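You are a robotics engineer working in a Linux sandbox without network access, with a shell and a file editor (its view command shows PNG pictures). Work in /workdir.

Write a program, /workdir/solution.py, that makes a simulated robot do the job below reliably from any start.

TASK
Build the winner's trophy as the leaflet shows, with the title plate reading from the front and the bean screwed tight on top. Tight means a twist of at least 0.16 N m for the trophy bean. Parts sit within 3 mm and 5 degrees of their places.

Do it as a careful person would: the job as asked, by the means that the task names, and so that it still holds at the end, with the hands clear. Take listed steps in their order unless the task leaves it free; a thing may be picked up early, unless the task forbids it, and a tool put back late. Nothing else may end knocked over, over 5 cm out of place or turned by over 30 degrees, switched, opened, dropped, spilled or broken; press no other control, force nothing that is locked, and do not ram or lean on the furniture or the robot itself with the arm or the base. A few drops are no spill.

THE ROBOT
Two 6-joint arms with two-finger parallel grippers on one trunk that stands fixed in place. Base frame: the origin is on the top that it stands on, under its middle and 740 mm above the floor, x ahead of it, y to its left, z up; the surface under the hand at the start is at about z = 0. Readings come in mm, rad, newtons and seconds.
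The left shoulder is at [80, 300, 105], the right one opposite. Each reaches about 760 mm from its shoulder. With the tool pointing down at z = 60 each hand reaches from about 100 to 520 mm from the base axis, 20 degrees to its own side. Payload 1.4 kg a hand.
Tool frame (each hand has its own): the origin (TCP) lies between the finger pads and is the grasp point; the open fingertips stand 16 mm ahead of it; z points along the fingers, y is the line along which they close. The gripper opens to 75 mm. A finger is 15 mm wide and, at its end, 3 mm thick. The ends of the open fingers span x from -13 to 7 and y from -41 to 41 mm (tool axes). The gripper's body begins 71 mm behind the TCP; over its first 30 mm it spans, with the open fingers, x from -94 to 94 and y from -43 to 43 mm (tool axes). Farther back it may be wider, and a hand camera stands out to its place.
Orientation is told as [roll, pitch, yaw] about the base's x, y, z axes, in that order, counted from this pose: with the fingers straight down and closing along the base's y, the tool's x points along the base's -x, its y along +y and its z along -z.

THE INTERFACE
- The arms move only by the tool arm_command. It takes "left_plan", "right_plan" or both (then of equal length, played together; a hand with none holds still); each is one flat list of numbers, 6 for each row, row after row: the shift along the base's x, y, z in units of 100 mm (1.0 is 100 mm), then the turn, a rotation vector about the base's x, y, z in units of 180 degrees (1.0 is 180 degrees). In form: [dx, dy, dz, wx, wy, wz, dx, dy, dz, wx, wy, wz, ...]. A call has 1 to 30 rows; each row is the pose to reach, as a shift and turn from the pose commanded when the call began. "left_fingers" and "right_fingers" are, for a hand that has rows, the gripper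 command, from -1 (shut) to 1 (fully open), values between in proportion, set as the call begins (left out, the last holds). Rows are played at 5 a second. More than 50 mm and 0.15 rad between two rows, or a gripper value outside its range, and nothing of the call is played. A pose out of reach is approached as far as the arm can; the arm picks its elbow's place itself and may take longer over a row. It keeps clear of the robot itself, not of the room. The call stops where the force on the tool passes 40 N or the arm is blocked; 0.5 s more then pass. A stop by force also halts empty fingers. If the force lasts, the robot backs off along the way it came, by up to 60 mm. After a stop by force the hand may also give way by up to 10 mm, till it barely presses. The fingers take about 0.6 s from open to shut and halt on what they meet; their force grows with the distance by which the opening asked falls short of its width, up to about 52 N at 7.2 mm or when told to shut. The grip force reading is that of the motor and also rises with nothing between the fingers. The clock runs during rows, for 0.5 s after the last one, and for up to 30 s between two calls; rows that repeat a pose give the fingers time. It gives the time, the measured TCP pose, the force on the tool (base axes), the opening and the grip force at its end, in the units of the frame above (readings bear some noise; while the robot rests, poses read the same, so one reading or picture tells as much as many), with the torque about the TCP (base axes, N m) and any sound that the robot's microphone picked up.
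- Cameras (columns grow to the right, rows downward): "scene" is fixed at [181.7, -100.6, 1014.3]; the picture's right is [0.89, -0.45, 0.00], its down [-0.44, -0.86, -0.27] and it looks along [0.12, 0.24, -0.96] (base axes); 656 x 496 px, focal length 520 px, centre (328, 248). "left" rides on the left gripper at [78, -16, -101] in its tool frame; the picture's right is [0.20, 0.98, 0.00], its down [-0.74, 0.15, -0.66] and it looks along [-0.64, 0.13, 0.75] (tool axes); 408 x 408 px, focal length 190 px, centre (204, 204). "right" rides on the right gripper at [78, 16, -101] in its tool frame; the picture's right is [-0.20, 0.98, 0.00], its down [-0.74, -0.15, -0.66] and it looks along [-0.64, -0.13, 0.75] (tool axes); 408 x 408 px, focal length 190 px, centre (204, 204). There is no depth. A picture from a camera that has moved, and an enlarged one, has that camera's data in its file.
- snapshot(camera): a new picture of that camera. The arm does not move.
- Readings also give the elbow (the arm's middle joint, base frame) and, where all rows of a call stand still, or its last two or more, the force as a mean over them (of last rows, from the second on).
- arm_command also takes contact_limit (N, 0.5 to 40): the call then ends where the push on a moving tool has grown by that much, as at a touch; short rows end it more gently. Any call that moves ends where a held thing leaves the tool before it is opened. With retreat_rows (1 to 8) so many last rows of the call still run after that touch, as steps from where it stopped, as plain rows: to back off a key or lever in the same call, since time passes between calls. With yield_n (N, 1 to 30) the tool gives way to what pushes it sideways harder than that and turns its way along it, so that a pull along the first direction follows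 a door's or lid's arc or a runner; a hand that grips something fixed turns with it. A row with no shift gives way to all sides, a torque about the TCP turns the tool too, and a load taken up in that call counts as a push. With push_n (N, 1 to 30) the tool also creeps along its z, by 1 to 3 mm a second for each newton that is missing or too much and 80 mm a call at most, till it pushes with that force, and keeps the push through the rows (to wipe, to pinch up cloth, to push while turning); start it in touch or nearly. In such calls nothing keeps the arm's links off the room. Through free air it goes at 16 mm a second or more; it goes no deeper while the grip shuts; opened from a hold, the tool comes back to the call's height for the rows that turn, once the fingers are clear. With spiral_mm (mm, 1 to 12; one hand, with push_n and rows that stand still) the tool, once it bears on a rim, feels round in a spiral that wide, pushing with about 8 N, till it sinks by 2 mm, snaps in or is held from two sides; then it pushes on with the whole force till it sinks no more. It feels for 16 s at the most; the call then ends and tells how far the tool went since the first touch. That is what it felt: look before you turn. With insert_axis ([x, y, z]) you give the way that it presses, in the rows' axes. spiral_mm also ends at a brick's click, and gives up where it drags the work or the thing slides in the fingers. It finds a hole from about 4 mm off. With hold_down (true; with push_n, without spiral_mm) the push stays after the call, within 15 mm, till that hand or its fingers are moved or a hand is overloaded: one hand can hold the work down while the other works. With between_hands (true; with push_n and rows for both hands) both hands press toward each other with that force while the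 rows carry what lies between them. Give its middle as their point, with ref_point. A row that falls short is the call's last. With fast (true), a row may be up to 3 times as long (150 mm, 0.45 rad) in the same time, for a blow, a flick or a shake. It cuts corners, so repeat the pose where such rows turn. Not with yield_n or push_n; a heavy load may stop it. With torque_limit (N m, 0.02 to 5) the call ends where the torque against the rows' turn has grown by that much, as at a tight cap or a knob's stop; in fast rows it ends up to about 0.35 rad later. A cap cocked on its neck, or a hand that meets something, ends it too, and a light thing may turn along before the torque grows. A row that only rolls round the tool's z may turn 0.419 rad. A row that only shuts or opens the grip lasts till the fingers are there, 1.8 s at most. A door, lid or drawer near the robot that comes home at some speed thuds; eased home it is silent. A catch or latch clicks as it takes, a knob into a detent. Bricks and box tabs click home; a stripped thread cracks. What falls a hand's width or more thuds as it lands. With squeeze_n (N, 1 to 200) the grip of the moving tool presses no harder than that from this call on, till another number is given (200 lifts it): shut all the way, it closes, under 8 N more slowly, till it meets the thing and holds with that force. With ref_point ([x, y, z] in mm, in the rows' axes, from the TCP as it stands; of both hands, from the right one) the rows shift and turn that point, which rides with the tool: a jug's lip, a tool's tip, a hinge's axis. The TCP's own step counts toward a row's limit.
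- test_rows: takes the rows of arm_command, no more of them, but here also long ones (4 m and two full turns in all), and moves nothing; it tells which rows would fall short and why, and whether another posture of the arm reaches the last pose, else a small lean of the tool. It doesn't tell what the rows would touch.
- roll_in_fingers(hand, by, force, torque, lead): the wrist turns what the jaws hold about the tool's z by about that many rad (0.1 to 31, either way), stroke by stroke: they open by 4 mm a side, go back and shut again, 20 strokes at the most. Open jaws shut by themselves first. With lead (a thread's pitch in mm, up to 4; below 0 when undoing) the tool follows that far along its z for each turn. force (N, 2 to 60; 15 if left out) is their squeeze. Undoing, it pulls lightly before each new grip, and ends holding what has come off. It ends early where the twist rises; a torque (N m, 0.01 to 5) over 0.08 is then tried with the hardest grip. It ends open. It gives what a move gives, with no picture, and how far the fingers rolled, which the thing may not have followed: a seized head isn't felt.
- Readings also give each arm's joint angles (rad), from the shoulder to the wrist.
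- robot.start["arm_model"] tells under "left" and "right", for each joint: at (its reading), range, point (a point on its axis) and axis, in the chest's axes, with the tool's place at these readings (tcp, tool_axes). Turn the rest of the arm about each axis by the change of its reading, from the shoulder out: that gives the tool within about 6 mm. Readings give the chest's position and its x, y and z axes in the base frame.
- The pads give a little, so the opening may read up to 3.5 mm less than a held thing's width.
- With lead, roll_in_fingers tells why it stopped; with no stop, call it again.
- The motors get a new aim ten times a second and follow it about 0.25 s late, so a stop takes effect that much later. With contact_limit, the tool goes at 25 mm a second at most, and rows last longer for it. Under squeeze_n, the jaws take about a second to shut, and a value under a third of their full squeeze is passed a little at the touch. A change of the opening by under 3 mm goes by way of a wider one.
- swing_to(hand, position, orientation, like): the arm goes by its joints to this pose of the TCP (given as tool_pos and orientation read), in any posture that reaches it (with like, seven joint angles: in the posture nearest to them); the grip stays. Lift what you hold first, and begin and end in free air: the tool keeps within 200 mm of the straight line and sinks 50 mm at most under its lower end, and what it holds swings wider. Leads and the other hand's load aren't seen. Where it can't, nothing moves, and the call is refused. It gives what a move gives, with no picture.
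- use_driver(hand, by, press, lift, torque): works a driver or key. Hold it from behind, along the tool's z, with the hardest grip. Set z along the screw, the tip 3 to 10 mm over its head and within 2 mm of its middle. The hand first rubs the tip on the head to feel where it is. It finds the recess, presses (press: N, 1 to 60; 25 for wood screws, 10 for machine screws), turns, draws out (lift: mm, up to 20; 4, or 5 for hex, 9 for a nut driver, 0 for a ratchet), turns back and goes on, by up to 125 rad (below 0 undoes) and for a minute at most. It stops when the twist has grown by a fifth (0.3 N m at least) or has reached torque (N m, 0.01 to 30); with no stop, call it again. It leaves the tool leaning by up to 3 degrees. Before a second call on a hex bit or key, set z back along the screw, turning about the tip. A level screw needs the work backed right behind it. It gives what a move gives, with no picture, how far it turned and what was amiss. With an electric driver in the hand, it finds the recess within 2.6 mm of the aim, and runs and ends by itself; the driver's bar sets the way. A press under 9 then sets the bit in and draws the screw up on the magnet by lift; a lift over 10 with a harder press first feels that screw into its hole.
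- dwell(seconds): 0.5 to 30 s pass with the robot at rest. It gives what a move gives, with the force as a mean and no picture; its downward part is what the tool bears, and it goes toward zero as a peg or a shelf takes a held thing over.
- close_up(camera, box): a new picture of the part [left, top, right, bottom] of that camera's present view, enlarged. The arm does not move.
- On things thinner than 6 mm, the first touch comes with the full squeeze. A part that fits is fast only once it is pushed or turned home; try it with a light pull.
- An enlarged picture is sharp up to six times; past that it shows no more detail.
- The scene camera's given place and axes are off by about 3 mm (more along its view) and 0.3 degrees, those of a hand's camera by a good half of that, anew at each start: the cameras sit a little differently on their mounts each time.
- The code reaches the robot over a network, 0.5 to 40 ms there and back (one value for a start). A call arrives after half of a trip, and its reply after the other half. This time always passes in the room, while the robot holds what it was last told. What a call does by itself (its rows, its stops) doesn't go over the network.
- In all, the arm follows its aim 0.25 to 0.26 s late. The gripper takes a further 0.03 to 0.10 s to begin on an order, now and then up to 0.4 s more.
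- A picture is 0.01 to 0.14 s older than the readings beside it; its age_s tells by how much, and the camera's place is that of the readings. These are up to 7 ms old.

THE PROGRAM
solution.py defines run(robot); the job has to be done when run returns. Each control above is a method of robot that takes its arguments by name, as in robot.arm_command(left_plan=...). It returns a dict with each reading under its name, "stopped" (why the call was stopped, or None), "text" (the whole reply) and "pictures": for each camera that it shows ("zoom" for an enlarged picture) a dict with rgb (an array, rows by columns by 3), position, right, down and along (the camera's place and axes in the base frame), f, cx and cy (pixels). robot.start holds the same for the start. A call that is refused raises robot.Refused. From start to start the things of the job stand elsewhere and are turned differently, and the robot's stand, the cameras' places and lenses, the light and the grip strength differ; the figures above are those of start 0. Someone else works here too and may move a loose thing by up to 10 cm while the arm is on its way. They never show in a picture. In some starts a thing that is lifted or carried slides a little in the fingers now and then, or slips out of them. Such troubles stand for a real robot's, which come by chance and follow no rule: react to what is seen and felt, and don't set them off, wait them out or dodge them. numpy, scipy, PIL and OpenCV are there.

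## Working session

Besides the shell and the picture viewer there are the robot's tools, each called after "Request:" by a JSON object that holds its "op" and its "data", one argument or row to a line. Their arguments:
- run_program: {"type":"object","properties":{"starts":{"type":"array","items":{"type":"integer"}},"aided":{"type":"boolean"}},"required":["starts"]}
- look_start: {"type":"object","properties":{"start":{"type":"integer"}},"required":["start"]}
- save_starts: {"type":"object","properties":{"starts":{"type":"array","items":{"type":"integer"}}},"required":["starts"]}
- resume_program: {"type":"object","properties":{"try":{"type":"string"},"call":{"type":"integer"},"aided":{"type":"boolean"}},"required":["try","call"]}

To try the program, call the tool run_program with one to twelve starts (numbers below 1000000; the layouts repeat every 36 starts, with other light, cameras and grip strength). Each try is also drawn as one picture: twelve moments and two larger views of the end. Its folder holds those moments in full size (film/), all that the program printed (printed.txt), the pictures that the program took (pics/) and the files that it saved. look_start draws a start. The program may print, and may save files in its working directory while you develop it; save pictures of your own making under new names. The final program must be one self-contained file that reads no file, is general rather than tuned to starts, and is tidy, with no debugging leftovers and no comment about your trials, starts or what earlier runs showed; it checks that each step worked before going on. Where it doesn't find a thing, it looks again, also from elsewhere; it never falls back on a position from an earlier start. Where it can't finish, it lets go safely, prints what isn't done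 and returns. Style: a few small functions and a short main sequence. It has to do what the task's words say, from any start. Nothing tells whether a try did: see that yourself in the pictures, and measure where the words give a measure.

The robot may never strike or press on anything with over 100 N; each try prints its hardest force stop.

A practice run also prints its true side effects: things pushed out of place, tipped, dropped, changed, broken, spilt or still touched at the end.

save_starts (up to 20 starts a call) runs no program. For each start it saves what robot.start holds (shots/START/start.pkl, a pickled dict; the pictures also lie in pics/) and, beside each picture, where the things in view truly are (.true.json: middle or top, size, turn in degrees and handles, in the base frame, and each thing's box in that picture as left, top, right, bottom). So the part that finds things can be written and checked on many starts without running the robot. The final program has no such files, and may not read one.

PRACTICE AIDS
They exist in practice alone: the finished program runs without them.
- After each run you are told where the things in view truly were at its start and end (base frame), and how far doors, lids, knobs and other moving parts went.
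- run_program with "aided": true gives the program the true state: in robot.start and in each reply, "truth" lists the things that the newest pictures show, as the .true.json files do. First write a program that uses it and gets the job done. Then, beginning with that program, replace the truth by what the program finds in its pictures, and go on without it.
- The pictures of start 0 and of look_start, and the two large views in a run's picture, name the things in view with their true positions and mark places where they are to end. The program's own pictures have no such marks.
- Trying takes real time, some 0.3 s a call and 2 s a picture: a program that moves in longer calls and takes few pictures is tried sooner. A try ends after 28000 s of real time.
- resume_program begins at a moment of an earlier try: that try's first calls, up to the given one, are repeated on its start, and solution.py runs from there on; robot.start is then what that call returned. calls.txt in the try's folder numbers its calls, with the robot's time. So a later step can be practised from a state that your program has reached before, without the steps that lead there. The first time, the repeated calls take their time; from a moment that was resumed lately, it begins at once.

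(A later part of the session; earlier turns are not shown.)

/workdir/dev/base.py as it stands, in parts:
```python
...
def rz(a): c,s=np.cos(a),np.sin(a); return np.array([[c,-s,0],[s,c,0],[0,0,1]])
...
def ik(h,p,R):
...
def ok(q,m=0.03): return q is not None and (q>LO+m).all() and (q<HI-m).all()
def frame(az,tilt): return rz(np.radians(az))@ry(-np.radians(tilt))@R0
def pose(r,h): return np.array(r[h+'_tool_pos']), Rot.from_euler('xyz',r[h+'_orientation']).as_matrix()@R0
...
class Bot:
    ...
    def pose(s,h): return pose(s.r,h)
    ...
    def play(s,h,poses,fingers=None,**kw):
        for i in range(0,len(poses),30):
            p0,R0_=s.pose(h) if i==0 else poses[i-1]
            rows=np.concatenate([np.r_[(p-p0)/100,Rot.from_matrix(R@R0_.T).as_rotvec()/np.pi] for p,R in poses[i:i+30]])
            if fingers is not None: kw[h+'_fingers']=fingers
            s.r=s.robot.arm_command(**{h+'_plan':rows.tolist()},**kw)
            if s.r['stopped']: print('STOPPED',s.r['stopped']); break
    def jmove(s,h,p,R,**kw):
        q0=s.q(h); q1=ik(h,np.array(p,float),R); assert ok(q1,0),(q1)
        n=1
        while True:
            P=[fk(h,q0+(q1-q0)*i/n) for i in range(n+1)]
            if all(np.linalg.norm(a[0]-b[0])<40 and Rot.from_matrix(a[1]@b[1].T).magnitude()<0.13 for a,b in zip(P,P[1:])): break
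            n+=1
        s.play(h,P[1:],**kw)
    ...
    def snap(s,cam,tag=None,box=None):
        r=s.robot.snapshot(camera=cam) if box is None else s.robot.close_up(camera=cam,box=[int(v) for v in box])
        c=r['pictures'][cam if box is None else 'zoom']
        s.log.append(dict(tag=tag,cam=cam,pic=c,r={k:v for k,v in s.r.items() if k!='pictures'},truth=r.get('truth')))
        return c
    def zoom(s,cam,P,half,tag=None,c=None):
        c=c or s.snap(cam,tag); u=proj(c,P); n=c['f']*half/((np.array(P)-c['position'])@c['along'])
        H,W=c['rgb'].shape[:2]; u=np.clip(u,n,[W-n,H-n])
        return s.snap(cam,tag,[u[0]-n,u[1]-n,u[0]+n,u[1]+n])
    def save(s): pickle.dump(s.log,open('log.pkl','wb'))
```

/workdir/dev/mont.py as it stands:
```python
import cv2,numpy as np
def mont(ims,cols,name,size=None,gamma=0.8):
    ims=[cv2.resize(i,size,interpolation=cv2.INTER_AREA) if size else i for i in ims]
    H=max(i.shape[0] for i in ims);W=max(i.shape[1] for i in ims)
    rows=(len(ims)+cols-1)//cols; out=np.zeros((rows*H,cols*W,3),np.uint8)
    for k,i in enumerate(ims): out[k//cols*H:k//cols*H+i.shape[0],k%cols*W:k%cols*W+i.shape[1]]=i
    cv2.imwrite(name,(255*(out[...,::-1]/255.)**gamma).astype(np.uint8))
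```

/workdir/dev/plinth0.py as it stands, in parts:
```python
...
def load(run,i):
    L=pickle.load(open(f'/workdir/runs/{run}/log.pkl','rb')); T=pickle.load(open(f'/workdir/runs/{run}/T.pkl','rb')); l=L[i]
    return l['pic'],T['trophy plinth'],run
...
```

```bash
cd /workdir; ls; ls dev runs; cat dev/base.py; cat dev/fit0.py; cat dev/models.py
```

```text
dev
pics
runs
shots
solution.py
start0
tmp
dev:
base.py
cal0.pkl
cal0.py
cal1.py
cal2.py
e1.py
e2.py
e3.py
fit0.py
fr0.py
fr1.py
fr2.py
models.py
mont.py
plinth0.py
plinth1.py
shapes0.py

runs:
002_start1
003_start0
005_start35
006_start24
006_start43
006_start7
007_start3
007_start35
007_start9
008_start18
008_start27
008_start35
008_start4
009_start24
009_start43
009_start7
import numpy as np, time, pickle, cv2
from scipy.spatial.transform import Rotation as Rot
np.set_printoptions(precision=2,suppress=True,linewidth=160)
R0=np.diag([-1.,1,-1]); REF=np.array([[0,0,1.],[0,1,0],[-1,0,0]])
BASE={'left':np.array([60.,300,105]),'right':np.array([60.,-300,105])}
LO=np.array([-2.58,-1.536,0.035,-1.536,-1.536,-2.06]); HI=np.array([2.58,2.06,3.054,1.536,1.536,2.06])
def rx(a): c,s=np.cos(a),np.sin(a); return np.array([[1,0,0],[0,c,-s],[0,s,c]])
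def ry(a): c,s=np.cos(a),np.sin(a); return np.array([[c,0,s],[0,1,0],[-s,0,c]])
def rz(a): c,s=np.cos(a),np.sin(a); return np.array([[c,-s,0],[s,c,0],[0,0,1]])
def fk(h,q,all=False):
    R=rz(q[0]); s=BASE[h]+R@[20,0,0]; R=R@ry(q[1]); e=s+R@[0,0,264]; R=R@ry(q[2]-np.pi/2); j4=e+R@[245,0,60]
    R=R@ry(q[3]); w=j4+R@[74,0,0]; R=R@rz(q[4])@rx(q[5])@REF
    p=w+R@[44,0,166.3]
    return (p,R,s,e,j4,w) if all else (p,R)
def ik(h,p,R):
    w=p-R@[44,0,166.3]-BASE[h]; a1=np.arctan2(w[1],w[0])
    phi,a5,a6=Rot.from_matrix(rz(-a1)@R@REF.T).as_euler('YZX')
    x=np.hypot(w[0],w[1])-20-74*np.cos(phi); z=w[2]+74*np.sin(phi); d=np.hypot(x,z); L=np.hypot(245,60)
    c=(264**2+d*d-L*L)/(2*264*d)
    if abs(c)>1: return None
    a2=np.arctan2(x,z)-np.arccos(c)
    a3=np.pi-np.arccos((264**2+L*L-d*d)/(2*264*L))+np.arctan2(60,245)
    return np.array([a1,a2,a3,phi-a2-a3+np.pi/2,a5,a6])
def ok(q,m=0.03): return q is not None and (q>LO+m).all() and (q<HI-m).all()
def frame(az,tilt): return rz(np.radians(az))@ry(-np.radians(tilt))@R0
def pose(r,h): return np.array(r[h+'_tool_pos']), Rot.from_euler('xyz',r[h+'_orientation']).as_matrix()@R0
def proj(c,P):
    q=np.array(P,float)-c['position']; return np.stack([q@c['right'],q@c['down']],-1)/(q@c['along'])[...,None]*c['f']+[c['cx'],c['cy']]
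class Bot:
    def __init__(s,robot): s.robot=robot; s.r=robot.start; s.log=[]
    def pose(s,h): return pose(s.r,h)
    def q(s,h): return ik(h,*s.pose(h))
    def play(s,h,poses,fingers=None,**kw):
        for i in range(0,len(poses),30):
            p0,R0_=s.pose(h) if i==0 else poses[i-1]
            rows=np.concatenate([np.r_[(p-p0)/100,Rot.from_matrix(R@R0_.T).as_rotvec()/np.pi] for p,R in poses[i:i+30]])
            if fingers is not None: kw[h+'_fingers']=fingers
            s.r=s.robot.arm_command(**{h+'_plan':rows.tolist()},**kw)
            if s.r['stopped']: print('STOPPED',s.r['stopped']); break
    def jmove(s,h,p,R,**kw):
        q0=s.q(h); q1=ik(h,np.array(p,float),R); assert ok(q1,0),(q1)
        n=1
        while True:
            P=[fk(h,q0+(q1-q0)*i/n) for i in range(n+1)]
            if all(np.linalg.norm(a[0]-b[0])<40 and Rot.from_matrix(a[1]@b[1].T).magnitude()<0.13 for a,b in zip(P,P[1:])): break
            n+=1
        s.play(h,P[1:],**kw)
    def line(s,h,p,R=None,step=30,hold=0,**kw):
        p0,Ra=s.pose(h); R=Ra if R is None else R; d=np.array(p)-p0; w=Rot.from_matrix(R@Ra.T).as_rotvec()
        n=int(max(np.linalg.norm(d)/step,np.linalg.norm(w)/0.12))+1
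        P=[(p0+d*(i+1)/n,Rot.from_rotvec(w*(i+1)/n).as_matrix()@Ra) for i in range(n)]
        s.play(h,P+P[-1:]*hold,**kw)
    def snap(s,cam,tag=None,box=None):
        r=s.robot.snapshot(camera=cam) if box is None else s.robot.close_up(camera=cam,box=[int(v) for v in box])
        c=r['pictures'][cam if box is None else 'zoom']
        s.log.append(dict(tag=tag,cam=cam,pic=c,r={k:v for k,v in s.r.items() if k!='pictures'},truth=r.get('truth')))
        return c
    def zoom(s,cam,P,half,tag=None,c=None):
        c=c or s.snap(cam,tag); u=proj(c,P); n=c['f']*half/((np.array(P)-c['position'])@c['along'])
        H,W=c['rgb'].shape[:2]; u=np.clip(u,n,[W-n,H-n])
        return s.snap(cam,tag,[u[0]-n,u[1]-n,u[0]+n,u[1]+n])
    def save(s): pickle.dump(s.log,open('log.pkl','wb'))
import numpy as np, cv2, pickle, sys
from scipy.ndimage import gaussian_filter1d
from scipy.optimize import least_squares
sys.path.insert(0,'/workdir/dev')
from base import *
from mont import mont
def lathe(*prof,n=96,sy=1):
    a=np.linspace(0,2*np.pi,n,endpoint=False)
    return np.concatenate([np.c_[r*np.cos(a),sy*r*np.sin(a),np.full(n,z)] for r,z in prof])
def box(x0,x1,y0,y1,z0,z1): return np.array([(x,y,z) for x in(x0,x1) for y in(y0,y1) for z in(z0,z1)],float)
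def feat(rgb):
    l=np.log(rgb.astype(np.float32)+15)
    return np.dstack([l.mean(2),1.5*(l[...,0]-l[...,2]),1.5*(l[...,1]-(l[...,0]+l[...,2])/2)])
def outline(solids,rims,pr,step=5):
    """returns list of (piece, i, j, t) and normals"""
    uv=[pr(P) for P in solids+rims]; hs=[cv2.convexHull(u.astype(np.float32),returnPoints=False).ravel() for u in uv]
    S=[];N=[];off=0
    for k,(u,h) in enumerate(zip(uv,hs)):
        a,b=h,np.roll(h,-1); d=u[b]-u[a]; l=np.linalg.norm(d,axis=1); c=np.r_[0,np.cumsum(l)]
        s=np.arange(step/2,c[-1],step); e=np.searchsorted(c,s)-1; t=(s-c[e])/l[e]
        p=u[a[e]]+d[e]*t[:,None]; n=np.c_[d[e,1],-d[e,0]]/l[e,None]; keep=np.ones(len(p),bool)
        if k<len(solids):
            for m in range(len(solids)):
                if m!=k:
                    H=uv[m][hs[m]].astype(np.float32); keep&=np.array([cv2.pointPolygonTest(H,tuple(map(float,x)),True)<-1 for x in p],bool)
        S.append(np.c_[a[e]+off,b[e]+off,t][keep]);N.append(n[keep]); off+=len(u)
    return np.concatenate(S),np.concatenate(N)
def pts(solids,rims,S):
    P=np.concatenate(solids+rims); return P[S[:,0].astype(int)]*(1-S[:,2:])+P[S[:,1].astype(int)]*S[:,2:]
def edges(F,p,n,L,sig=1.2):
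    d=np.arange(-L,L+.1,.5); t=np.c_[-n[:,1],n[:,0]]; prof=0
    for o in(-2,-1,0,1,2):
        q=(p[:,None]+d[None,:,None]*n[:,None]+o*t[:,None]-0.5).astype(np.float32)
        prof=prof+cv2.remap(F,q[...,0],q[...,1],cv2.INTER_LINEAR,borderMode=cv2.BORDER_REPLICATE)/5
    g=np.linalg.norm(gaussian_filter1d(prof,2*sig,axis=1,order=1,mode='nearest'),axis=2)*2
    return d,g
def fit(views,model,x0,prior,sched=(14,10,7,5,4,3,2.5,2,2),step=5):
    """views: list of pics; model(x,k)->(solids,rims) in world"""
    x=np.array(x0,float); x0=x.copy(); Fs=[feat(v['rgb']) for v in views]
    for sg in sched:
        data=[]
        for k,v in enumerate(views):
            so,ri=model(x,k); S,N=outline(so,ri,lambda P:proj(v,P),step); p=proj(v,pts(so,ri,S)); H,W=v['rgb'].shape[:2]
            m=(p[:,0]>3)&(p[:,0]<W-3)&(p[:,1]>3)&(p[:,1]<H-3); S,N,p=S[m],N[m],p[m]
            d,g=edges(Fs[k],p,N,3*sg)
            pk=np.zeros_like(g,bool); pk[:,1:-1]=(g[:,1:-1]>=g[:,:-2])&(g[:,1:-1]>g[:,2:])
            sc=pk*g/(g+0.08)*np.exp(-d**2/2/sg**2); j=sc.argmax(1); w=sc.max(1)
            i=np.arange(len(j)); j=np.clip(j,1,len(d)-2); a,b,c=g[i,j-1],g[i,j],g[i,j+1]; dd=d[j]+0.25*np.clip((a-c)/(a-2*b+c-1e-9),-1,1)
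            data.append((S,N,p+dd[:,None]*N,np.sqrt(w)))
        def res(x):
            out=[]
            for k,(S,N,q,w) in enumerate(data):
                so,ri=model(x,k); out.append(w*((proj(views[k],pts(so,ri,S))-q)*N).sum(1))
            return np.concatenate(out+[(x-x0)/prior*0.3])
        r=least_squares(res,x,loss='soft_l1',f_scale=sg/4,x_scale=prior,max_nfev=8); x=r.x
    return x,data,np.median(np.abs(r.fun))
def draw(v,so,ri,step=5):
    im=v['rgb'].copy(); S,N=outline(so,ri,lambda P:proj(v,P),step)
    for p in proj(v,pts(so,ri,S)): cv2.circle(im,(int(p[0]*16-8),int(p[1]*16-8)),16,(0,255,0),-1,cv2.LINE_AA,4)
    return im
from fit0 import *
def L(*p,**k): return lathe(*p,n=32,**k)
SH={'foot':([L((27.8,0),(27.8,9.5),(17,18))],[L((17,18))]),
'column':([L((14.5,0),(16.5,8.5),(17,17),(16.5,25.5),(14.5,34))],[L((14.5,34))]),
'collar':([L((21,2),(21,10),(19,12))],[L((21,10.3))]),
'stem':([L((13,0),(13,19),(12,20))],[]),
'saucer':([L((42,9.5),(42,12.5),(15,0))],[L((14,19.5))]),
'cup':([L((29,38),(27,13.5),(16,0))],[L((29,38))]),
'lid':([L((29,0),(29,3),(12,7)),L((12,7),(12,17))],[]),
'bean':([L((11.5,0),(8.3,14)),L(*[(15.5*np.cos(t),34+23.5*np.sin(t)) for t in np.linspace(-1.5,1.5,13)],sy=.7)],[]),
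'plinth':([box(-65,65,-58,58,0.5,42),L((3.8,42),(3.8,189))+[12,0,0],L((4,189),(4,209.5),(3,211))+[12,0,0]],[box(-56,-44,-50,50,42,51)])}
def world(T,names=None):
    so,ri=[],[]
    for t in T:
        n=t['name'].split()[-1]
        if n not in SH or (names and n not in names): continue
        R=rz(np.radians(t['yaw']+(90 if n=='plinth' else 0))); c=np.array(t['centre'])*[1,1,0]-(R@[10,0,0] if n=='cup' else 0)
        so+=[P@R.T+c for P in SH[n][0]]; ri+=[P@R.T+c for P in SH[n][1]]
    return so,ri
```

View /workdir/start0/pics/000_scene.png

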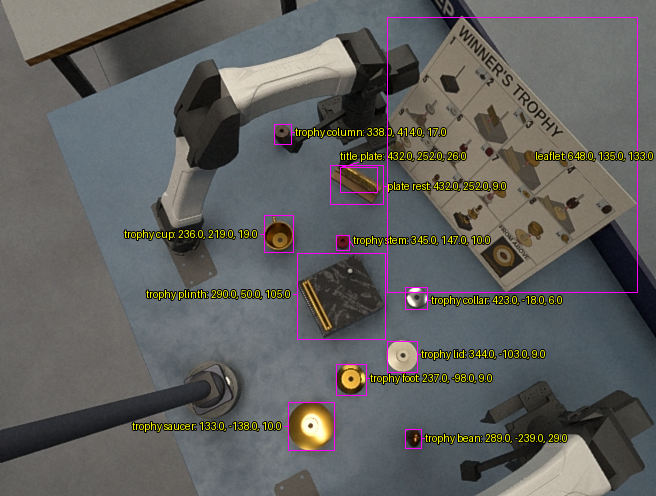

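```bash
cd /workdir; cat dev/cal0.py dev/cal1.py dev/cal2.py dev/e2.py dev/mont.py
```

```text
from models import *
import json
out={}; ims=[]
for run,s in (('006_start7',7),('006_start43',7),('006_start24',24)):
    Lg=pickle.load(open(f'/workdir/runs/{run}/log.pkl','rb')); T=json.load(open(f'/workdir/shots/{s}/pics/000_scene.true.json'))['things']
    so0,ri0=world(T)
    for i in range(2,len(Lg),2):
        v,z=Lg[i]['pic'],Lg[i+1]['pic']; C=v['position']
        vis=lambda P:((P-C)@v['along']).min()>60 and (np.abs(proj(v,P.mean(0))-204)<215).all() and np.linalg.norm(P.mean(0)-C)<520
        so=[P for P in so0 if vis(P)]; ri=[P for P in ri0 if vis(P)]
        def model(x,k):
            R=Rot.from_rotvec(x[3:]).as_matrix(); f=lambda P:(P-C-x[:3])@R+C
            return [f(P) for P in so],[f(P) for P in ri]
        F=cv2.GaussianBlur(feat(v['rgb']),(0,0),1.5); gx=cv2.Sobel(F,-1,1,0);gy=cv2.Sobel(F,-1,0,1)
        S,N=outline(so,ri,lambda P:proj(v,P),3); X=pts(so,ri,S)-C; A=np.array([v['right'],v['down'],v['along']])
        g=np.radians(np.mgrid[-8:8.1:.5,-8:8.1:.5,-8:8.1:1].reshape(3,-1).T)@A; sc=[]
        for Rm in np.array_split(Rot.from_rotvec(g).as_matrix(),20):
            p=np.clip(proj(v,X@Rm+C).astype(int),0,407); m=np.linalg.norm(gx[p[...,1],p[...,0]]*N[:,:1]+gy[p[...,1],p[...,0]]*N[:,1:],axis=2); sc.append((m/(m+.4)).mean(1))
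        sc=np.concatenate(sc); x=np.r_[0,0,0,g[sc.argmax()]]
        x,_,m=fit([v],model,x,np.array([5,5,5,.03,.03,.03]),sched=(4,3,3,2,2),step=3)
        x,d,m=fit([v,z],model,x,np.array([5,5,5,.03,.03,.03]),sched=(3,2,2,1.5,1.5),step=3)
        h=Lg[i]['cam']; p,R=pose(Lg[i]['r'],h); Rt=Rot.from_rotvec(x[3:]).as_matrix()
        pt=C+x[:3]+Rt@(p-C)
        print(run,h,'%.2f %.2f'%(sc.max(),m),'tcp err',pt-p,'rot(tool)',np.degrees(R.T@x[3:]))
        out.setdefault((run,h),[]).append((p,R,pt,Rt@R,C,C+x[:3]))
        if i%16==2: ims.append(draw(z,*model(x,1),8)[::-1,::-1])
pickle.dump(out,open('cal0.pkl','wb')); mont(ims,5,'/workdir/tmp/a.png',(300,300))
from base import *
out=pickle.load(open('cal0.pkl','rb'))
for (run,h),D in out.items():
    if run=='006_start43' and h=='right': continue
    print(run,h)
    rows=[]
    for p,R,pt,Rt,C,Ct in D:
        q=ik(h,p,R); qt=ik(h,pt,Rt); rows.append((np.degrees(q),np.degrees(qt-q),np.degrees(Rot.from_matrix(Rt@R.T).as_rotvec())))
    for q,d,w in sorted(rows,key=lambda r:r[0][5]): print('  ',np.round(q).astype(int),d,w)
from base import *
from scipy.optimize import least_squares
out=pickle.load(open('cal0.pkl','rb'))
def mdl(h,p,R,x,use):
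    q=ik(h,p,R); g=lambda n:x[use[n]] if n in use else np.zeros(6 if n in('q','qr') else 3)
    p1,R1,s,e,j4,w=fk(h,q+g('q')*.02,True)
    if 'sag' in use:
        hor=lambda a,b:(a-b)@[np.cos(q[0]),np.sin(q[0]),0]
        cm=w+R1[:,2]*70
        t4=.9*hor(cm,j4); t3=1.4*hor((cm+j4)/2,e)+.7*hor(j4,e)/2; t2=t3+2.1*hor(e,s)+.7*hor(e,s)
        p1,R1=fk(h,q+g('q')*.02+np.r_[0,g('sag')*[t2/800,t3/500,t4/100],0,0]*.02)
    if 'qr' in use: R1=fk(h,q+g('q')*.02+g('qr')*.02)[1]
    Rb=Rot.from_rotvec(g('br')*.01).as_matrix()
    p1=Rb@(p1+R1@g('tt')*3-BASE[h])+BASE[h]+g('bt')*3
    return p1,Rb@R1@Rot.from_rotvec(g('tr')*.01).as_matrix()
for names in (['q'],['qr','bt','tt'],['q','bt','tt'],['q','bt','tt','br'],['q','bt','tt','tr'],['q','bt','tt','br','tr'],['q','bt','tt','br','tr','sag'],['q','bt','tt','br','tr','qr']):
    use={};n=0
    for k in names: m=6 if k in('q','qr') else 3; use[k]=slice(n,n+m); n+=m
    print(names)
    for (run,h),D in out.items():
        def res(x):
            r=[]
            for p,R,pt,Rt,C,Ct in D:
                a,B=mdl(h,p,R,x,use); r.append(np.r_[(a-pt),np.degrees(Rot.from_matrix(B@Rt.T).as_rotvec())*5])
            return np.r_[np.ravel(r),x*.2]
        s=least_squares(res,np.zeros(n)); r=s.fun[:-n].reshape(-1,6)
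        print('  ',run,h,r[:,:3].std(0),r[:,3:].std(0)/5, np.round(s.x,1) if len(names)>4 and 'qr' not in names else '')
def run(robot):
    b=Bot(robot); T={t['name']:t for t in robot.start['truth']}
    for h,sg in (('left',1),('right',-1)):
        b.jmove(h,[430,sg*330,300],frame(0,45))
    sc=b.snap('scene','scene')
    for t in b.log[-1]['truth']: T[t['name']]=t
    pickle.dump(T,open('T.pkl','wb'))
    for n,t in T.items():
        if n in('leaflet','plate rest'): continue
        c=np.array(t['centre'])
        u=proj(sc,c)
        if not(20<u[0]<636 and 20<u[1]<476): continue
        if n=='trophy plinth':
            b.zoom('scene',c,115,n,sc)
            b.zoom('scene',c+[10,0,90],25,'tip',sc)
            b.zoom('scene',c+[-50,25,-60],35,'slot',sc)
            b.zoom('scene',c+[-50,-25,-60],35,'slot',sc)
        else: b.zoom('scene',c,max(t['size'])*0.6,n,sc)
    b.save()
import cv2,numpy as np
def mont(ims,cols,name,size=None,gamma=0.8):
    ims=[cv2.resize(i,size,interpolation=cv2.INTER_AREA) if size else i for i in ims]
    H=max(i.shape[0] for i in ims);W=max(i.shape[1] for i in ims)
    rows=(len(ims)+cols-1)//cols; out=np.zeros((rows*H,cols*W,3),np.uint8)
    for k,i in enumerate(ims): out[k//cols*H:k//cols*H+i.shape[0],k%cols*W:k%cols*W+i.shape[1]]=i
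    cv2.imwrite(name,(255*(out[...,::-1]/255.)**gamma).astype(np.uint8))
```

```bash
cd /workdir; cat > dev/layouts.py <<'E'
import json,glob,pickle,numpy as np
def layout(n):
    T={}
    for c in('scene','left','right'):
        try: d=json.load(open(f'/workdir/shots/{n}/pics/000_{c}.true.json'))
        except Exception as e: continue
        for t in (d if isinstance(d,list) else d.get('things',d)):
            T[t['name'].split()[-1]]=t
    return T
if __name__=='__main__':
    print(layout(0)['cup'])
    for n in range(36):
        T=layout(n); print(n,' '.join(f"{k[:4]}({T[k]['centre'][0]:.0f},{T[k]['centre'][1]:.0f})" if k in T else k[:4]+'(?)' for k in 'plinth plate foot column collar stem saucer cup lid bean leaflet'.split()))
E
python3 dev/layouts.py
```

```text
{'name': 'trophy cup', 'centre': [236.0, 219.0, 19.0], 'size': [78.0, 58.0, 38.0], 'yaw': 79.0, 'tilt': 0, 'foot_top_z': [0.0, 38.0]}
0 plin(290,50) plat(432,252) foot(237,-98) colu(338,414) coll(423,-18) stem(345,147) sauc(133,-138) cup(236,219) lid(344,-103) bean(289,-239) leaf(648,135)
1 plin(290,-150) plat(346,14) foot(?) colu(482,4) coll(305,-622) stem(405,162) sauc(178,20) cup(131,160) lid(417,-221) bean(294,-537) leaf(653,-179)
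2 plin(290,50) plat(425,269) foot(156,-133) colu(218,164) coll(457,157) stem(330,168) sauc(107,98) cup(307,484) lid(279,-274) bean(302,-202) leaf(621,-38)
3 plin(290,-150) plat(308,39) foot(378,-636) colu(391,-12) coll(408,-465) stem(440,225) sauc(128,-173) cup(125,58) lid(268,-334) bean(479,-324) leaf(643,-96)
4 plin(290,50) plat(368,276) foot(474,-68) colu(300,223) coll(379,-88) stem(421,87) sauc(354,-346) cup(502,201) lid(260,-143) bean(409,-247) leaf(663,-30)
5 plin(290,-50) plat(322,89) foot(370,-290) colu(149,-64) coll(182,-221) stem(381,219) sauc(204,-496) cup(219,245) lid(354,-174) bean(450,-201) leaf(611,-3)
6 plin(291,250) plat(389,438) foot(32,136) colu(59,589) coll(223,95) stem(441,318) sauc(428,95) cup(438,599) lid(242,-264) bean(348,-52) leaf(668,174)
7 plin(290,0) plat(377,216) foot(176,-218) colu(127,-123) coll(438,-124) stem(227,171) sauc(142,-15) cup(430,41) lid(157,-496) bean(333,-289) leaf(635,0)
8 plin(290,-50) plat(342,164) foot(432,-289) colu(358,337) coll(407,-9) stem(135,89) sauc(444,-124) cup(465,271) lid(214,-210) bean(?) leaf(643,-57)
9 plin(240,100) plat(261,313) foot(60,-145) colu(369,70) coll(348,-223) stem(403,273) sauc(22,117) cup(387,368) lid(309,-377) bean(429,-203) leaf(594,94)
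10 plin(240,0) plat(286,236) foot(387,-80) colu(255,359) coll(183,108) stem(263,107) sauc(153,-145) cup(394,77) lid(111,-435) bean(284,-274) leaf(617,89)
11 plin(240,-200) plat(221,-8) foot(285,-512) colu(333,29) coll(451,-288) stem(135,199) sauc(363,-234) cup(325,-53) lid(247,-380) bean(321,-333) leaf(617,-278)
12 plin(290,100) plat(286,269) foot(310,-195) colu(91,70) coll(356,-330) stem(464,499) sauc(449,107) cup(225,441) lid(509,-149) bean(222,-349) leaf(640,124)
13 plin(290,50) plat(366,266) foot(66,-104) colu(207,427) coll(458,203) stem(113,151) sauc(212,-294) cup(499,383) lid(437,-61) bean(301,-334) leaf(677,120)
14 plin(290,50) plat(400,223) foot(356,-234) colu(393,-84) coll(415,121) stem(305,192) sauc(157,-87) cup(207,181) lid(138,-384) bean(256,-132) leaf(647,107)
15 plin(290,-50) plat(449,146) foot(294,-214) colu(425,-50) coll(467,-160) stem(135,60) sauc(238,-473) cup(302,204) lid(219,-329) bean(380,-224) leaf(662,11)
16 plin(290,50) plat(346,247) foot(455,-78) colu(493,128) coll(202,-60) stem(502,428) sauc(49,-143) cup(153,47) lid(345,-228) bean(372,-373) leaf(650,100)
17 plin(240,0) plat(322,212) foot(422,-221) colu(202,393) coll(196,-120) stem(471,186) sauc(293,-239) cup(439,39) lid(144,-232) bean(446,-397) leaf(612,91)
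18 plin(290,-50) plat(361,156) foot(223,-456) colu(262,224) coll(433,27) stem(321,375) sauc(123,-149) cup(496,251) lid(319,-180) bean(163,-527) leaf(633,-160)
19 plin(240,0) plat(350,213) foot(201,-209) colu(406,124) coll(414,-159) stem(239,127) sauc(403,19) cup(206,232) lid(357,-360) bean(316,-212) leaf(603,46)
20 plin(290,-150) plat(280,-18) foot(281,-419) colu(356,9) coll(427,-568) stem(120,108) sauc(475,-41) cup(359,148) lid(448,-285) bean(268,-254) leaf(660,-162)
21 plin(290,-50) plat(295,147) foot(280,-497) colu(415,-92) coll(322,-411) stem(312,299) sauc(478,18) cup(126,113) lid(135,-146) bean(408,-314) leaf(656,-79)
22 plin(290,150) plat(405,350) foot(174,-331) colu(405,229) coll(510,177) stem(?) sauc(458,-106) cup(271,297) lid(59,-170) bean(399,-289) leaf(662,96)
23 plin(290,50) plat(336,277) foot(372,-321) colu(340,171) coll(279,-317) stem(491,425) sauc(438,-72) cup(120,99) lid(132,-34) bean(295,-131) leaf(643,153)
24 plin(290,0) plat(322,157) foot(439,-240) colu(243,222) coll(448,88) stem(171,192) sauc(127,-39) cup(137,74) lid(224,-148) bean(274,-223) leaf(637,-62)
25 plin(290,50) plat(297,294) foot(254,-200) colu(203,202) coll(346,-107) stem(357,146) sauc(141,-117) cup(205,419) lid(170,-413) bean(329,-307) leaf(539,176)
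26 plin(290,-150) plat(254,-20) foot(462,-246) colu(84,-147) coll(373,-285) stem(112,10) sauc(142,-431) cup(412,133) lid(314,-420) bean(233,-281) leaf(636,-153)
27 plin(290,-50) plat(295,100) foot(257,-327) colu(420,-168) coll(336,-182) stem(452,372) sauc(95,-106) cup(116,16) lid(417,-433) bean(528,-430) leaf(586,-124)
28 plin(290,-50) plat(305,136) foot(254,-420) colu(465,46) coll(423,-218) stem(386,353) sauc(153,-174) cup(222,249) lid(498,-315) bean(458,-434) leaf(657,-47)
29 plin(290,150) plat(419,374) foot(147,-156) colu(166,-19) coll(294,-145) stem(358,263) sauc(309,-40) cup(254,498) lid(459,-15) bean(257,-295) leaf(621,114)
30 plin(291,250) plat(312,440) foot(140,-62) colu(235,553) coll(409,228) stem(251,393) sauc(101,159) cup(380,621) lid(335,-4) bean(271,-226) leaf(?)
31 plin(290,50) plat(300,309) foot(113,-136) colu(216,476) coll(434,-360) stem(421,132) sauc(168,-283) cup(435,214) lid(351,-141) bean(365,-258) leaf(637,9)
32 plin(290,-50) plat(342,143) foot(248,-372) colu(208,193) coll(445,0) stem(115,33) sauc(371,-244) cup(436,289) lid(59,-104) bean(354,-443) leaf(627,-9)
33 plin(290,0) plat(458,99) foot(201,-346) colu(70,-77) coll(262,124) stem(79,60) sauc(260,-158) cup(332,214) lid(474,-240) bean(434,-69) leaf(658,-104)
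34 plin(290,0) plat(306,201) foot(379,-387) colu(98,144) coll(176,64) stem(257,111) sauc(264,-189) cup(512,231) lid(220,-361) bean(367,-235) leaf(625,-132)
35 plin(240,-100) plat(322,55) foot(144,-425) colu(323,180) coll(369,-162) stem(248,215) sauc(263,-247) cup(360,293) lid(373,-246) bean(292,-349) leaf(546,35)
```

```bash
cd /workdir; cat > tmp/v.py <<'E'
import sys; sys.path.insert(0,'dev')
from base import *
from mont import mont
ims=[]
for n,h in((3,'left'),(5,'right')):
    s=pickle.load(open(f'shots/{n}/start.pkl','rb')); c=s['pictures'][h]; ims.append(cv2.resize(c['rgb'],(816,816),interpolation=cv2.INTER_CUBIC))
    p,R=pose(s,h); print(R.T@(c['position']-p), R.T@c['right'],R.T@c['down'],R.T@c['along'],c['f'],c['cx'],c['cy'],s[h+'_joint angles'],s[h+'_opening'],c.keys())
mont(ims,2,'tmp/a.png',gamma=.6)
E
python3 tmp/v.py; ls runs/005_start35 runs/007_start3 | head -30
```

```text
[  77.76  -16.08 -100.62] [ 0.2   0.98 -0.  ] [-0.74  0.15 -0.66] [-0.64  0.14  0.75] 190.3 204.0 204.0 [0.009, 0.436, 0.0, 1.332, 1.384, 1.559, 0.012] 75.0 dict_keys(['position', 'right', 'down', 'along', 'f', 'cx', 'cy', 'age_s', 'rgb'])
[  78.76   16.33 -101.11] [-0.2   0.98  0.  ] [-0.74 -0.15 -0.66] [-0.64 -0.13  0.75] 190.3 204.0 204.0 [0.007, 0.466, 0.0, 1.251, 1.456, 1.562, 0.012] 75.0 dict_keys(['position', 'right', 'down', 'along', 'f', 'cx', 'cy', 'age_s', 'rgb'])
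runs/005_start35:
calls.txt
film
film.png
pics
printed.txt
solution.py

runs/007_start3:
T.pkl
calls.txt
film
film.png
log.pkl
pics
printed.txt
solution.py
```

View /workdir/tmp/a.png

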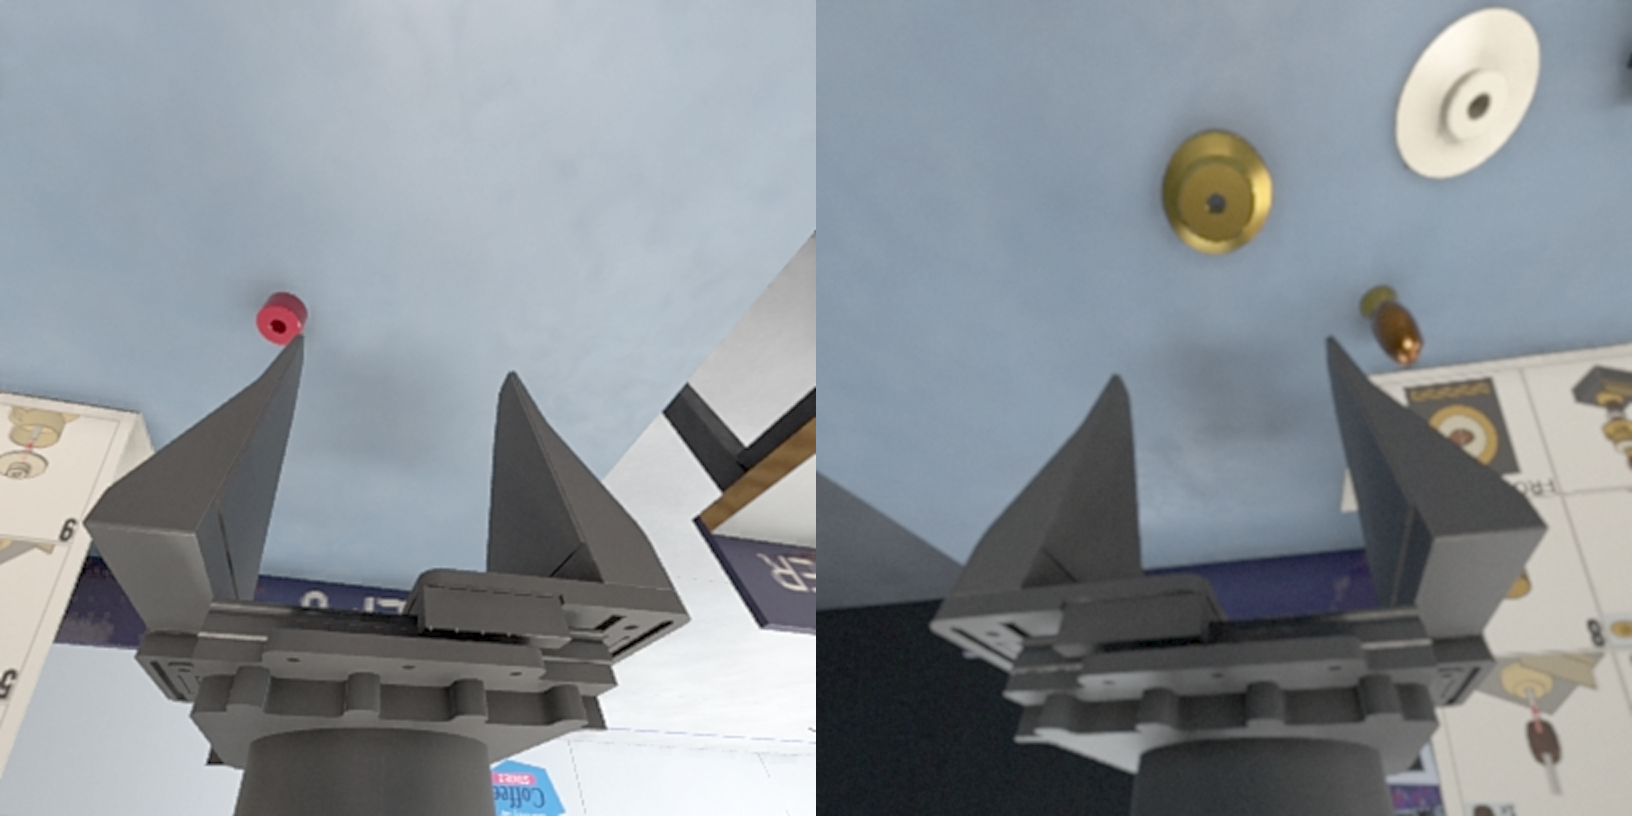

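```bash
cd /workdir; cat dev/e1.py | head -40; ls runs/005_start35/pics | head -60 | tr '\n' ' '; cat runs/005_start35/calls.txt | head -40 | cut -c1-100
```

```text
def run(robot):
    b=Bot(robot); T={t['name']:t for t in robot.start['truth']} if isinstance(robot.start['truth'],list) else robot.start['truth']
    print(str(robot.start['truth'])[:300])
    pl=np.array([290.,0,40]); rng=np.random.default_rng(1)
    for h,sg in (('left',1),('right',-1)):
        b.jmove(h,[350,sg*300,330],frame(0,45))
    sc=b.snap('scene','scene')
    b.zoom('scene',[290,0,60],110,'scene',sc)
    for h,sg in (('left',1),('right',-1)):
        n=0
        while n<12:
            az=-sg*rng.uniform(-10,110); tilt=rng.uniform(5,40); dist=rng.uniform(300,420)
            R=frame(az,tilt); al=R@[-0.644,0.134*sg,0.754]
            cam=pl-al*dist+[0,0,rng.uniform(0,160)]; p=cam-R@[78,-16*sg,-101]
            if p[2]<140 or (p[2]<260 and np.hypot(*(p-pl)[:2])<170) or p[0]>400 or p[0]<150 or not ok(ik(h,p,R),0.1): continue
            u=proj(dict(position=cam,along=al,right=R@[0.2*sg,0.98,0],down=R@[-0.74,0.15*sg,-0.66],f=190,cx=204,cy=204),pl)
            if not(60<u[1]<170): continue
            q0,q1=b.q(h),ik(h,p,R)
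            if any((lambda a:a[2]<130 or (a[2]<260 and np.hypot(*(a-pl)[:2])<150))(fk(h,q0+(q1-q0)*t)[0]) for t in np.linspace(0,1,20)): continue
            b.jmove(h,p,R); b.r=robot.dwell(seconds=0.5)
            print(h,az,tilt,p,b.pose(h)[0]-p,np.degrees(b.q(h)))
            b.zoom(h,pl+[0,0,40],170,h+str(n)); n+=1
        b.line(h,b.pose(h)[0]+[0,0,0]); b.jmove(h,[350,sg*300,330],frame(0,45))
    b.save()
000_left.json 000_left.png 000_right.json 000_right.png 000_scene.json 000_scene.png 003_zoom.json 003_zoom.png 007_zoom.json 007_zoom.png 011_zoom.json 011_zoom.png 013_left.json 013_left.png 1 2.4 s arm_command
2 3.1 s arm_command
3 3.1 s close_up
4 6.5 s arm_command
5 7.2 s arm_command
6 7.3 s close_up
7 12.1 s arm_command
8 12.8 s arm_command
9 12.8 s close_up
10 12.9 s test_rows
11 12.9 s snapshot
12 14.0 s dwell
```

```bash
cd /workdir; cat > dev/e4.py <<'E'
def run(robot):
    b=Bot(robot)
    for h,sg in (('left',1),('right',-1)):
        for f in (1,0,-1):
            b.play(h,[b.pose(h)]*3,fingers=f); b.r=robot.dwell(seconds=.5)
            c=b.snap(h,'own'); p,R=b.pose(h)
            b.zoom(h,p+R@[0,0,0],70,'own2',c)
            for y in (-1,1): b.zoom(h,p+R@[0,y*b.r[h+'_opening']/2,8],25,'tip',c)
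        b.play(h,[b.pose(h)]*3,fingers=1)
    for h,sg in (('left',1),('right',-1)):
        b.jmove(h,[330,sg*330,330],frame(0,45))
    b.jmove('right',[200,-230,370],frame(80,45))
    for nm,p,R in (('side',[340,280,330],frame(-10,45)),('tip',[250,130,330],frame(-80,80)),('back',[330,280,330],frame(-10,90)@rz(np.pi/2)),('front',[330,280,330],frame(-10,90)@rz(-np.pi/2))):
        q=ik('left',np.array(p,float),R)
        if not ok(q,0): print(nm,q); continue
        b.jmove('left',p,R)
        for f in (1,-.3):
            b.play('left',[b.pose('left')]*3,fingers=f); b.r=robot.dwell(seconds=.5)
            p1,R1=b.pose('left'); b.zoom('right',p1+R1@[-20,0,-80],150,nm)
    b.save()
E
cat dev/base.py dev/e4.py > solution.py
```

```text
(no output)
```

Request:
{"op": "run_program", "data": {
  "starts": [3]
}}

```text
start 3: the program crashed; ended at 21 s after 40 calls; force stops 0; side effects: none; picture: runs/010_start3/film.png
truly, at the start (base frame, mm): title plate middle [308.0, 39.0, 26.0], turned -123.0 degrees; trophy foot middle [378.0, -636.0, 9.0], turned -132.0 degrees; trophy column middle [391.0, -12.0, 17.0], turned 107.0 degrees; trophy collar middle [408.0, -465.0, 6.0], turned 53.0 degrees; trophy stem middle [440.0, 225.0, 10.0], turned 95.0 degrees; trophy saucer middle [128.0, -173.0, 10.0], turned -106.0 degrees; trophy cup middle [125.0, 58.0, 19.0], turned 123.0 degrees; trophy lid middle [268.0, -334.0, 9.0], turned -112.0 degrees; trophy bean middle [479.0, -324.0, 29.0], turned 44.0 degrees; trophy plinth middle [290.0, -150.0, 105.0], turned -90.0 degrees; plate rest middle [308.0, 39.0, 9.0], turned -123.0 degrees; leaflet middle [643.0, -96.0, 133.0], turned -90.0 degrees
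truly, at the end (base frame, mm): title plate middle [308.0, 39.0, 26.0], turned -123.0 degrees; trophy foot middle [378.0, -636.0, 9.0], turned -132.0 degrees; trophy collar middle [408.0, -465.0, 6.0], turned 53.0 degrees; trophy stem middle [440.0, 225.0, 10.0], turned 95.0 degrees; trophy saucer middle [128.0, -173.0, 10.0], turned -106.0 degrees; trophy lid middle [268.0, -334.0, 9.0], turned -112.0 degrees; trophy bean middle [479.0, -324.0, 29.0], turned 44.0 degrees; trophy plinth middle [290.0, -150.0, 105.0], turned -90.0 degrees; plate rest middle [308.0, 39.0, 9.0], turned -123.0 degrees
Traceback (most recent call last):
  File "solution.py", line 74, in run
    b.jmove('right',[200,-230,370],frame(80,45))
    ~~~~~~~^^^^^^^^^^^^^^^^^^^^^^^^^^^^^^^^^^^^^
  File "solution.py", line 41, in jmove
    q0=s.q(h); q1=ik(h,np.array(p,float),R); assert ok(q1,0),(q1)
                                                    ~~^^^^^^
AssertionError: [-0.12 -0.05  0.77  2.37  0.78 -1.49]
```

```bash
cd /workdir; cat > tmp/v.py <<'E'
import sys; sys.path.insert(0,'dev')
from base import *
for az,t,p in ((60,60,[300,-150,370]),(70,60,[330,-150,350]),(70,65,[330,-170,330]),(75,60,[350,-170,300])):
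    q=ik('right',np.array(p,float),frame(az,t)); print(az,t,p,q,ok(q))
for nm,p,R in (('side',[380,280,330],frame(-10,50)),('tip',[380,130,330],frame(-80,80)),('back',[400,280,330],frame(-10,90)@rz(np.pi/2)),('front',[400,280,330],frame(-10,90)@rz(-np.pi/2))):
    q=ik('left',np.array(p,float),R); print(nm,q,ok(q))
E
python3 tmp/v.py
```

```text
60 60 [300, -150, 370] [ 0.24 -0.27  1.29  1.24  0.67 -0.48] True
70 60 [330, -150, 350] [ 0.15 -0.12  1.24  1.33  0.86 -0.74] True
70 65 [330, -170, 330] [ 0.03 -0.21  1.45  1.23  1.   -0.82] True
75 60 [350, -170, 300] [ 0.05 -0.07  1.39  1.33  0.97 -1.  ] True
side [-0.01 -0.2   1.35  1.13 -0.12  0.1 ] True
tip [-0.06 -0.09  1.58  0.74 -1.28  0.64] True
back [-0.2  -0.71  2.42 -0.14  0.03  1.57] True
front [ 0.28 -0.63  2.39 -0.2  -0.45 -1.57] True
```

```bash
cd /workdir; sed -i "s/b.jmove('right',\[200,-230,370\],frame(80,45))/b.jmove('right',[330,-150,350],frame(75,60))/; s/('side',\[340,280,330\],frame(-10,45))/('side',[420,280,300],frame(-10,50))/; s/('tip',\[250,130,330\]/('tip',[380,130,300]/; s/\[330,280,330\]/[430,280,300]/g" dev/e4.py; cat dev/base.py dev/e4.py > solution.py; tail -12 dev/e4.py
```

```text
        b.play(h,[b.pose(h)]*3,fingers=1)
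    for h,sg in (('left',1),('right',-1)):
        b.jmove(h,[330,sg*330,330],frame(0,45))
    b.jmove('right',[330,-150,350],frame(75,60))
    for nm,p,R in (('side',[420,280,300],frame(-10,50)),('tip',[380,130,300],frame(-80,80)),('back',[430,280,300],frame(-10,90)@rz(np.pi/2)),('front',[430,280,300],frame(-10,90)@rz(-np.pi/2))):
        q=ik('left',np.array(p,float),R)
        if not ok(q,0): print(nm,q); continue
        b.jmove('left',p,R)
        for f in (1,-.3):
            b.play('left',[b.pose('left')]*3,fingers=f); b.r=robot.dwell(seconds=.5)
            p1,R1=b.pose('left'); b.zoom('right',p1+R1@[-20,0,-80],150,nm)
    b.save()
```

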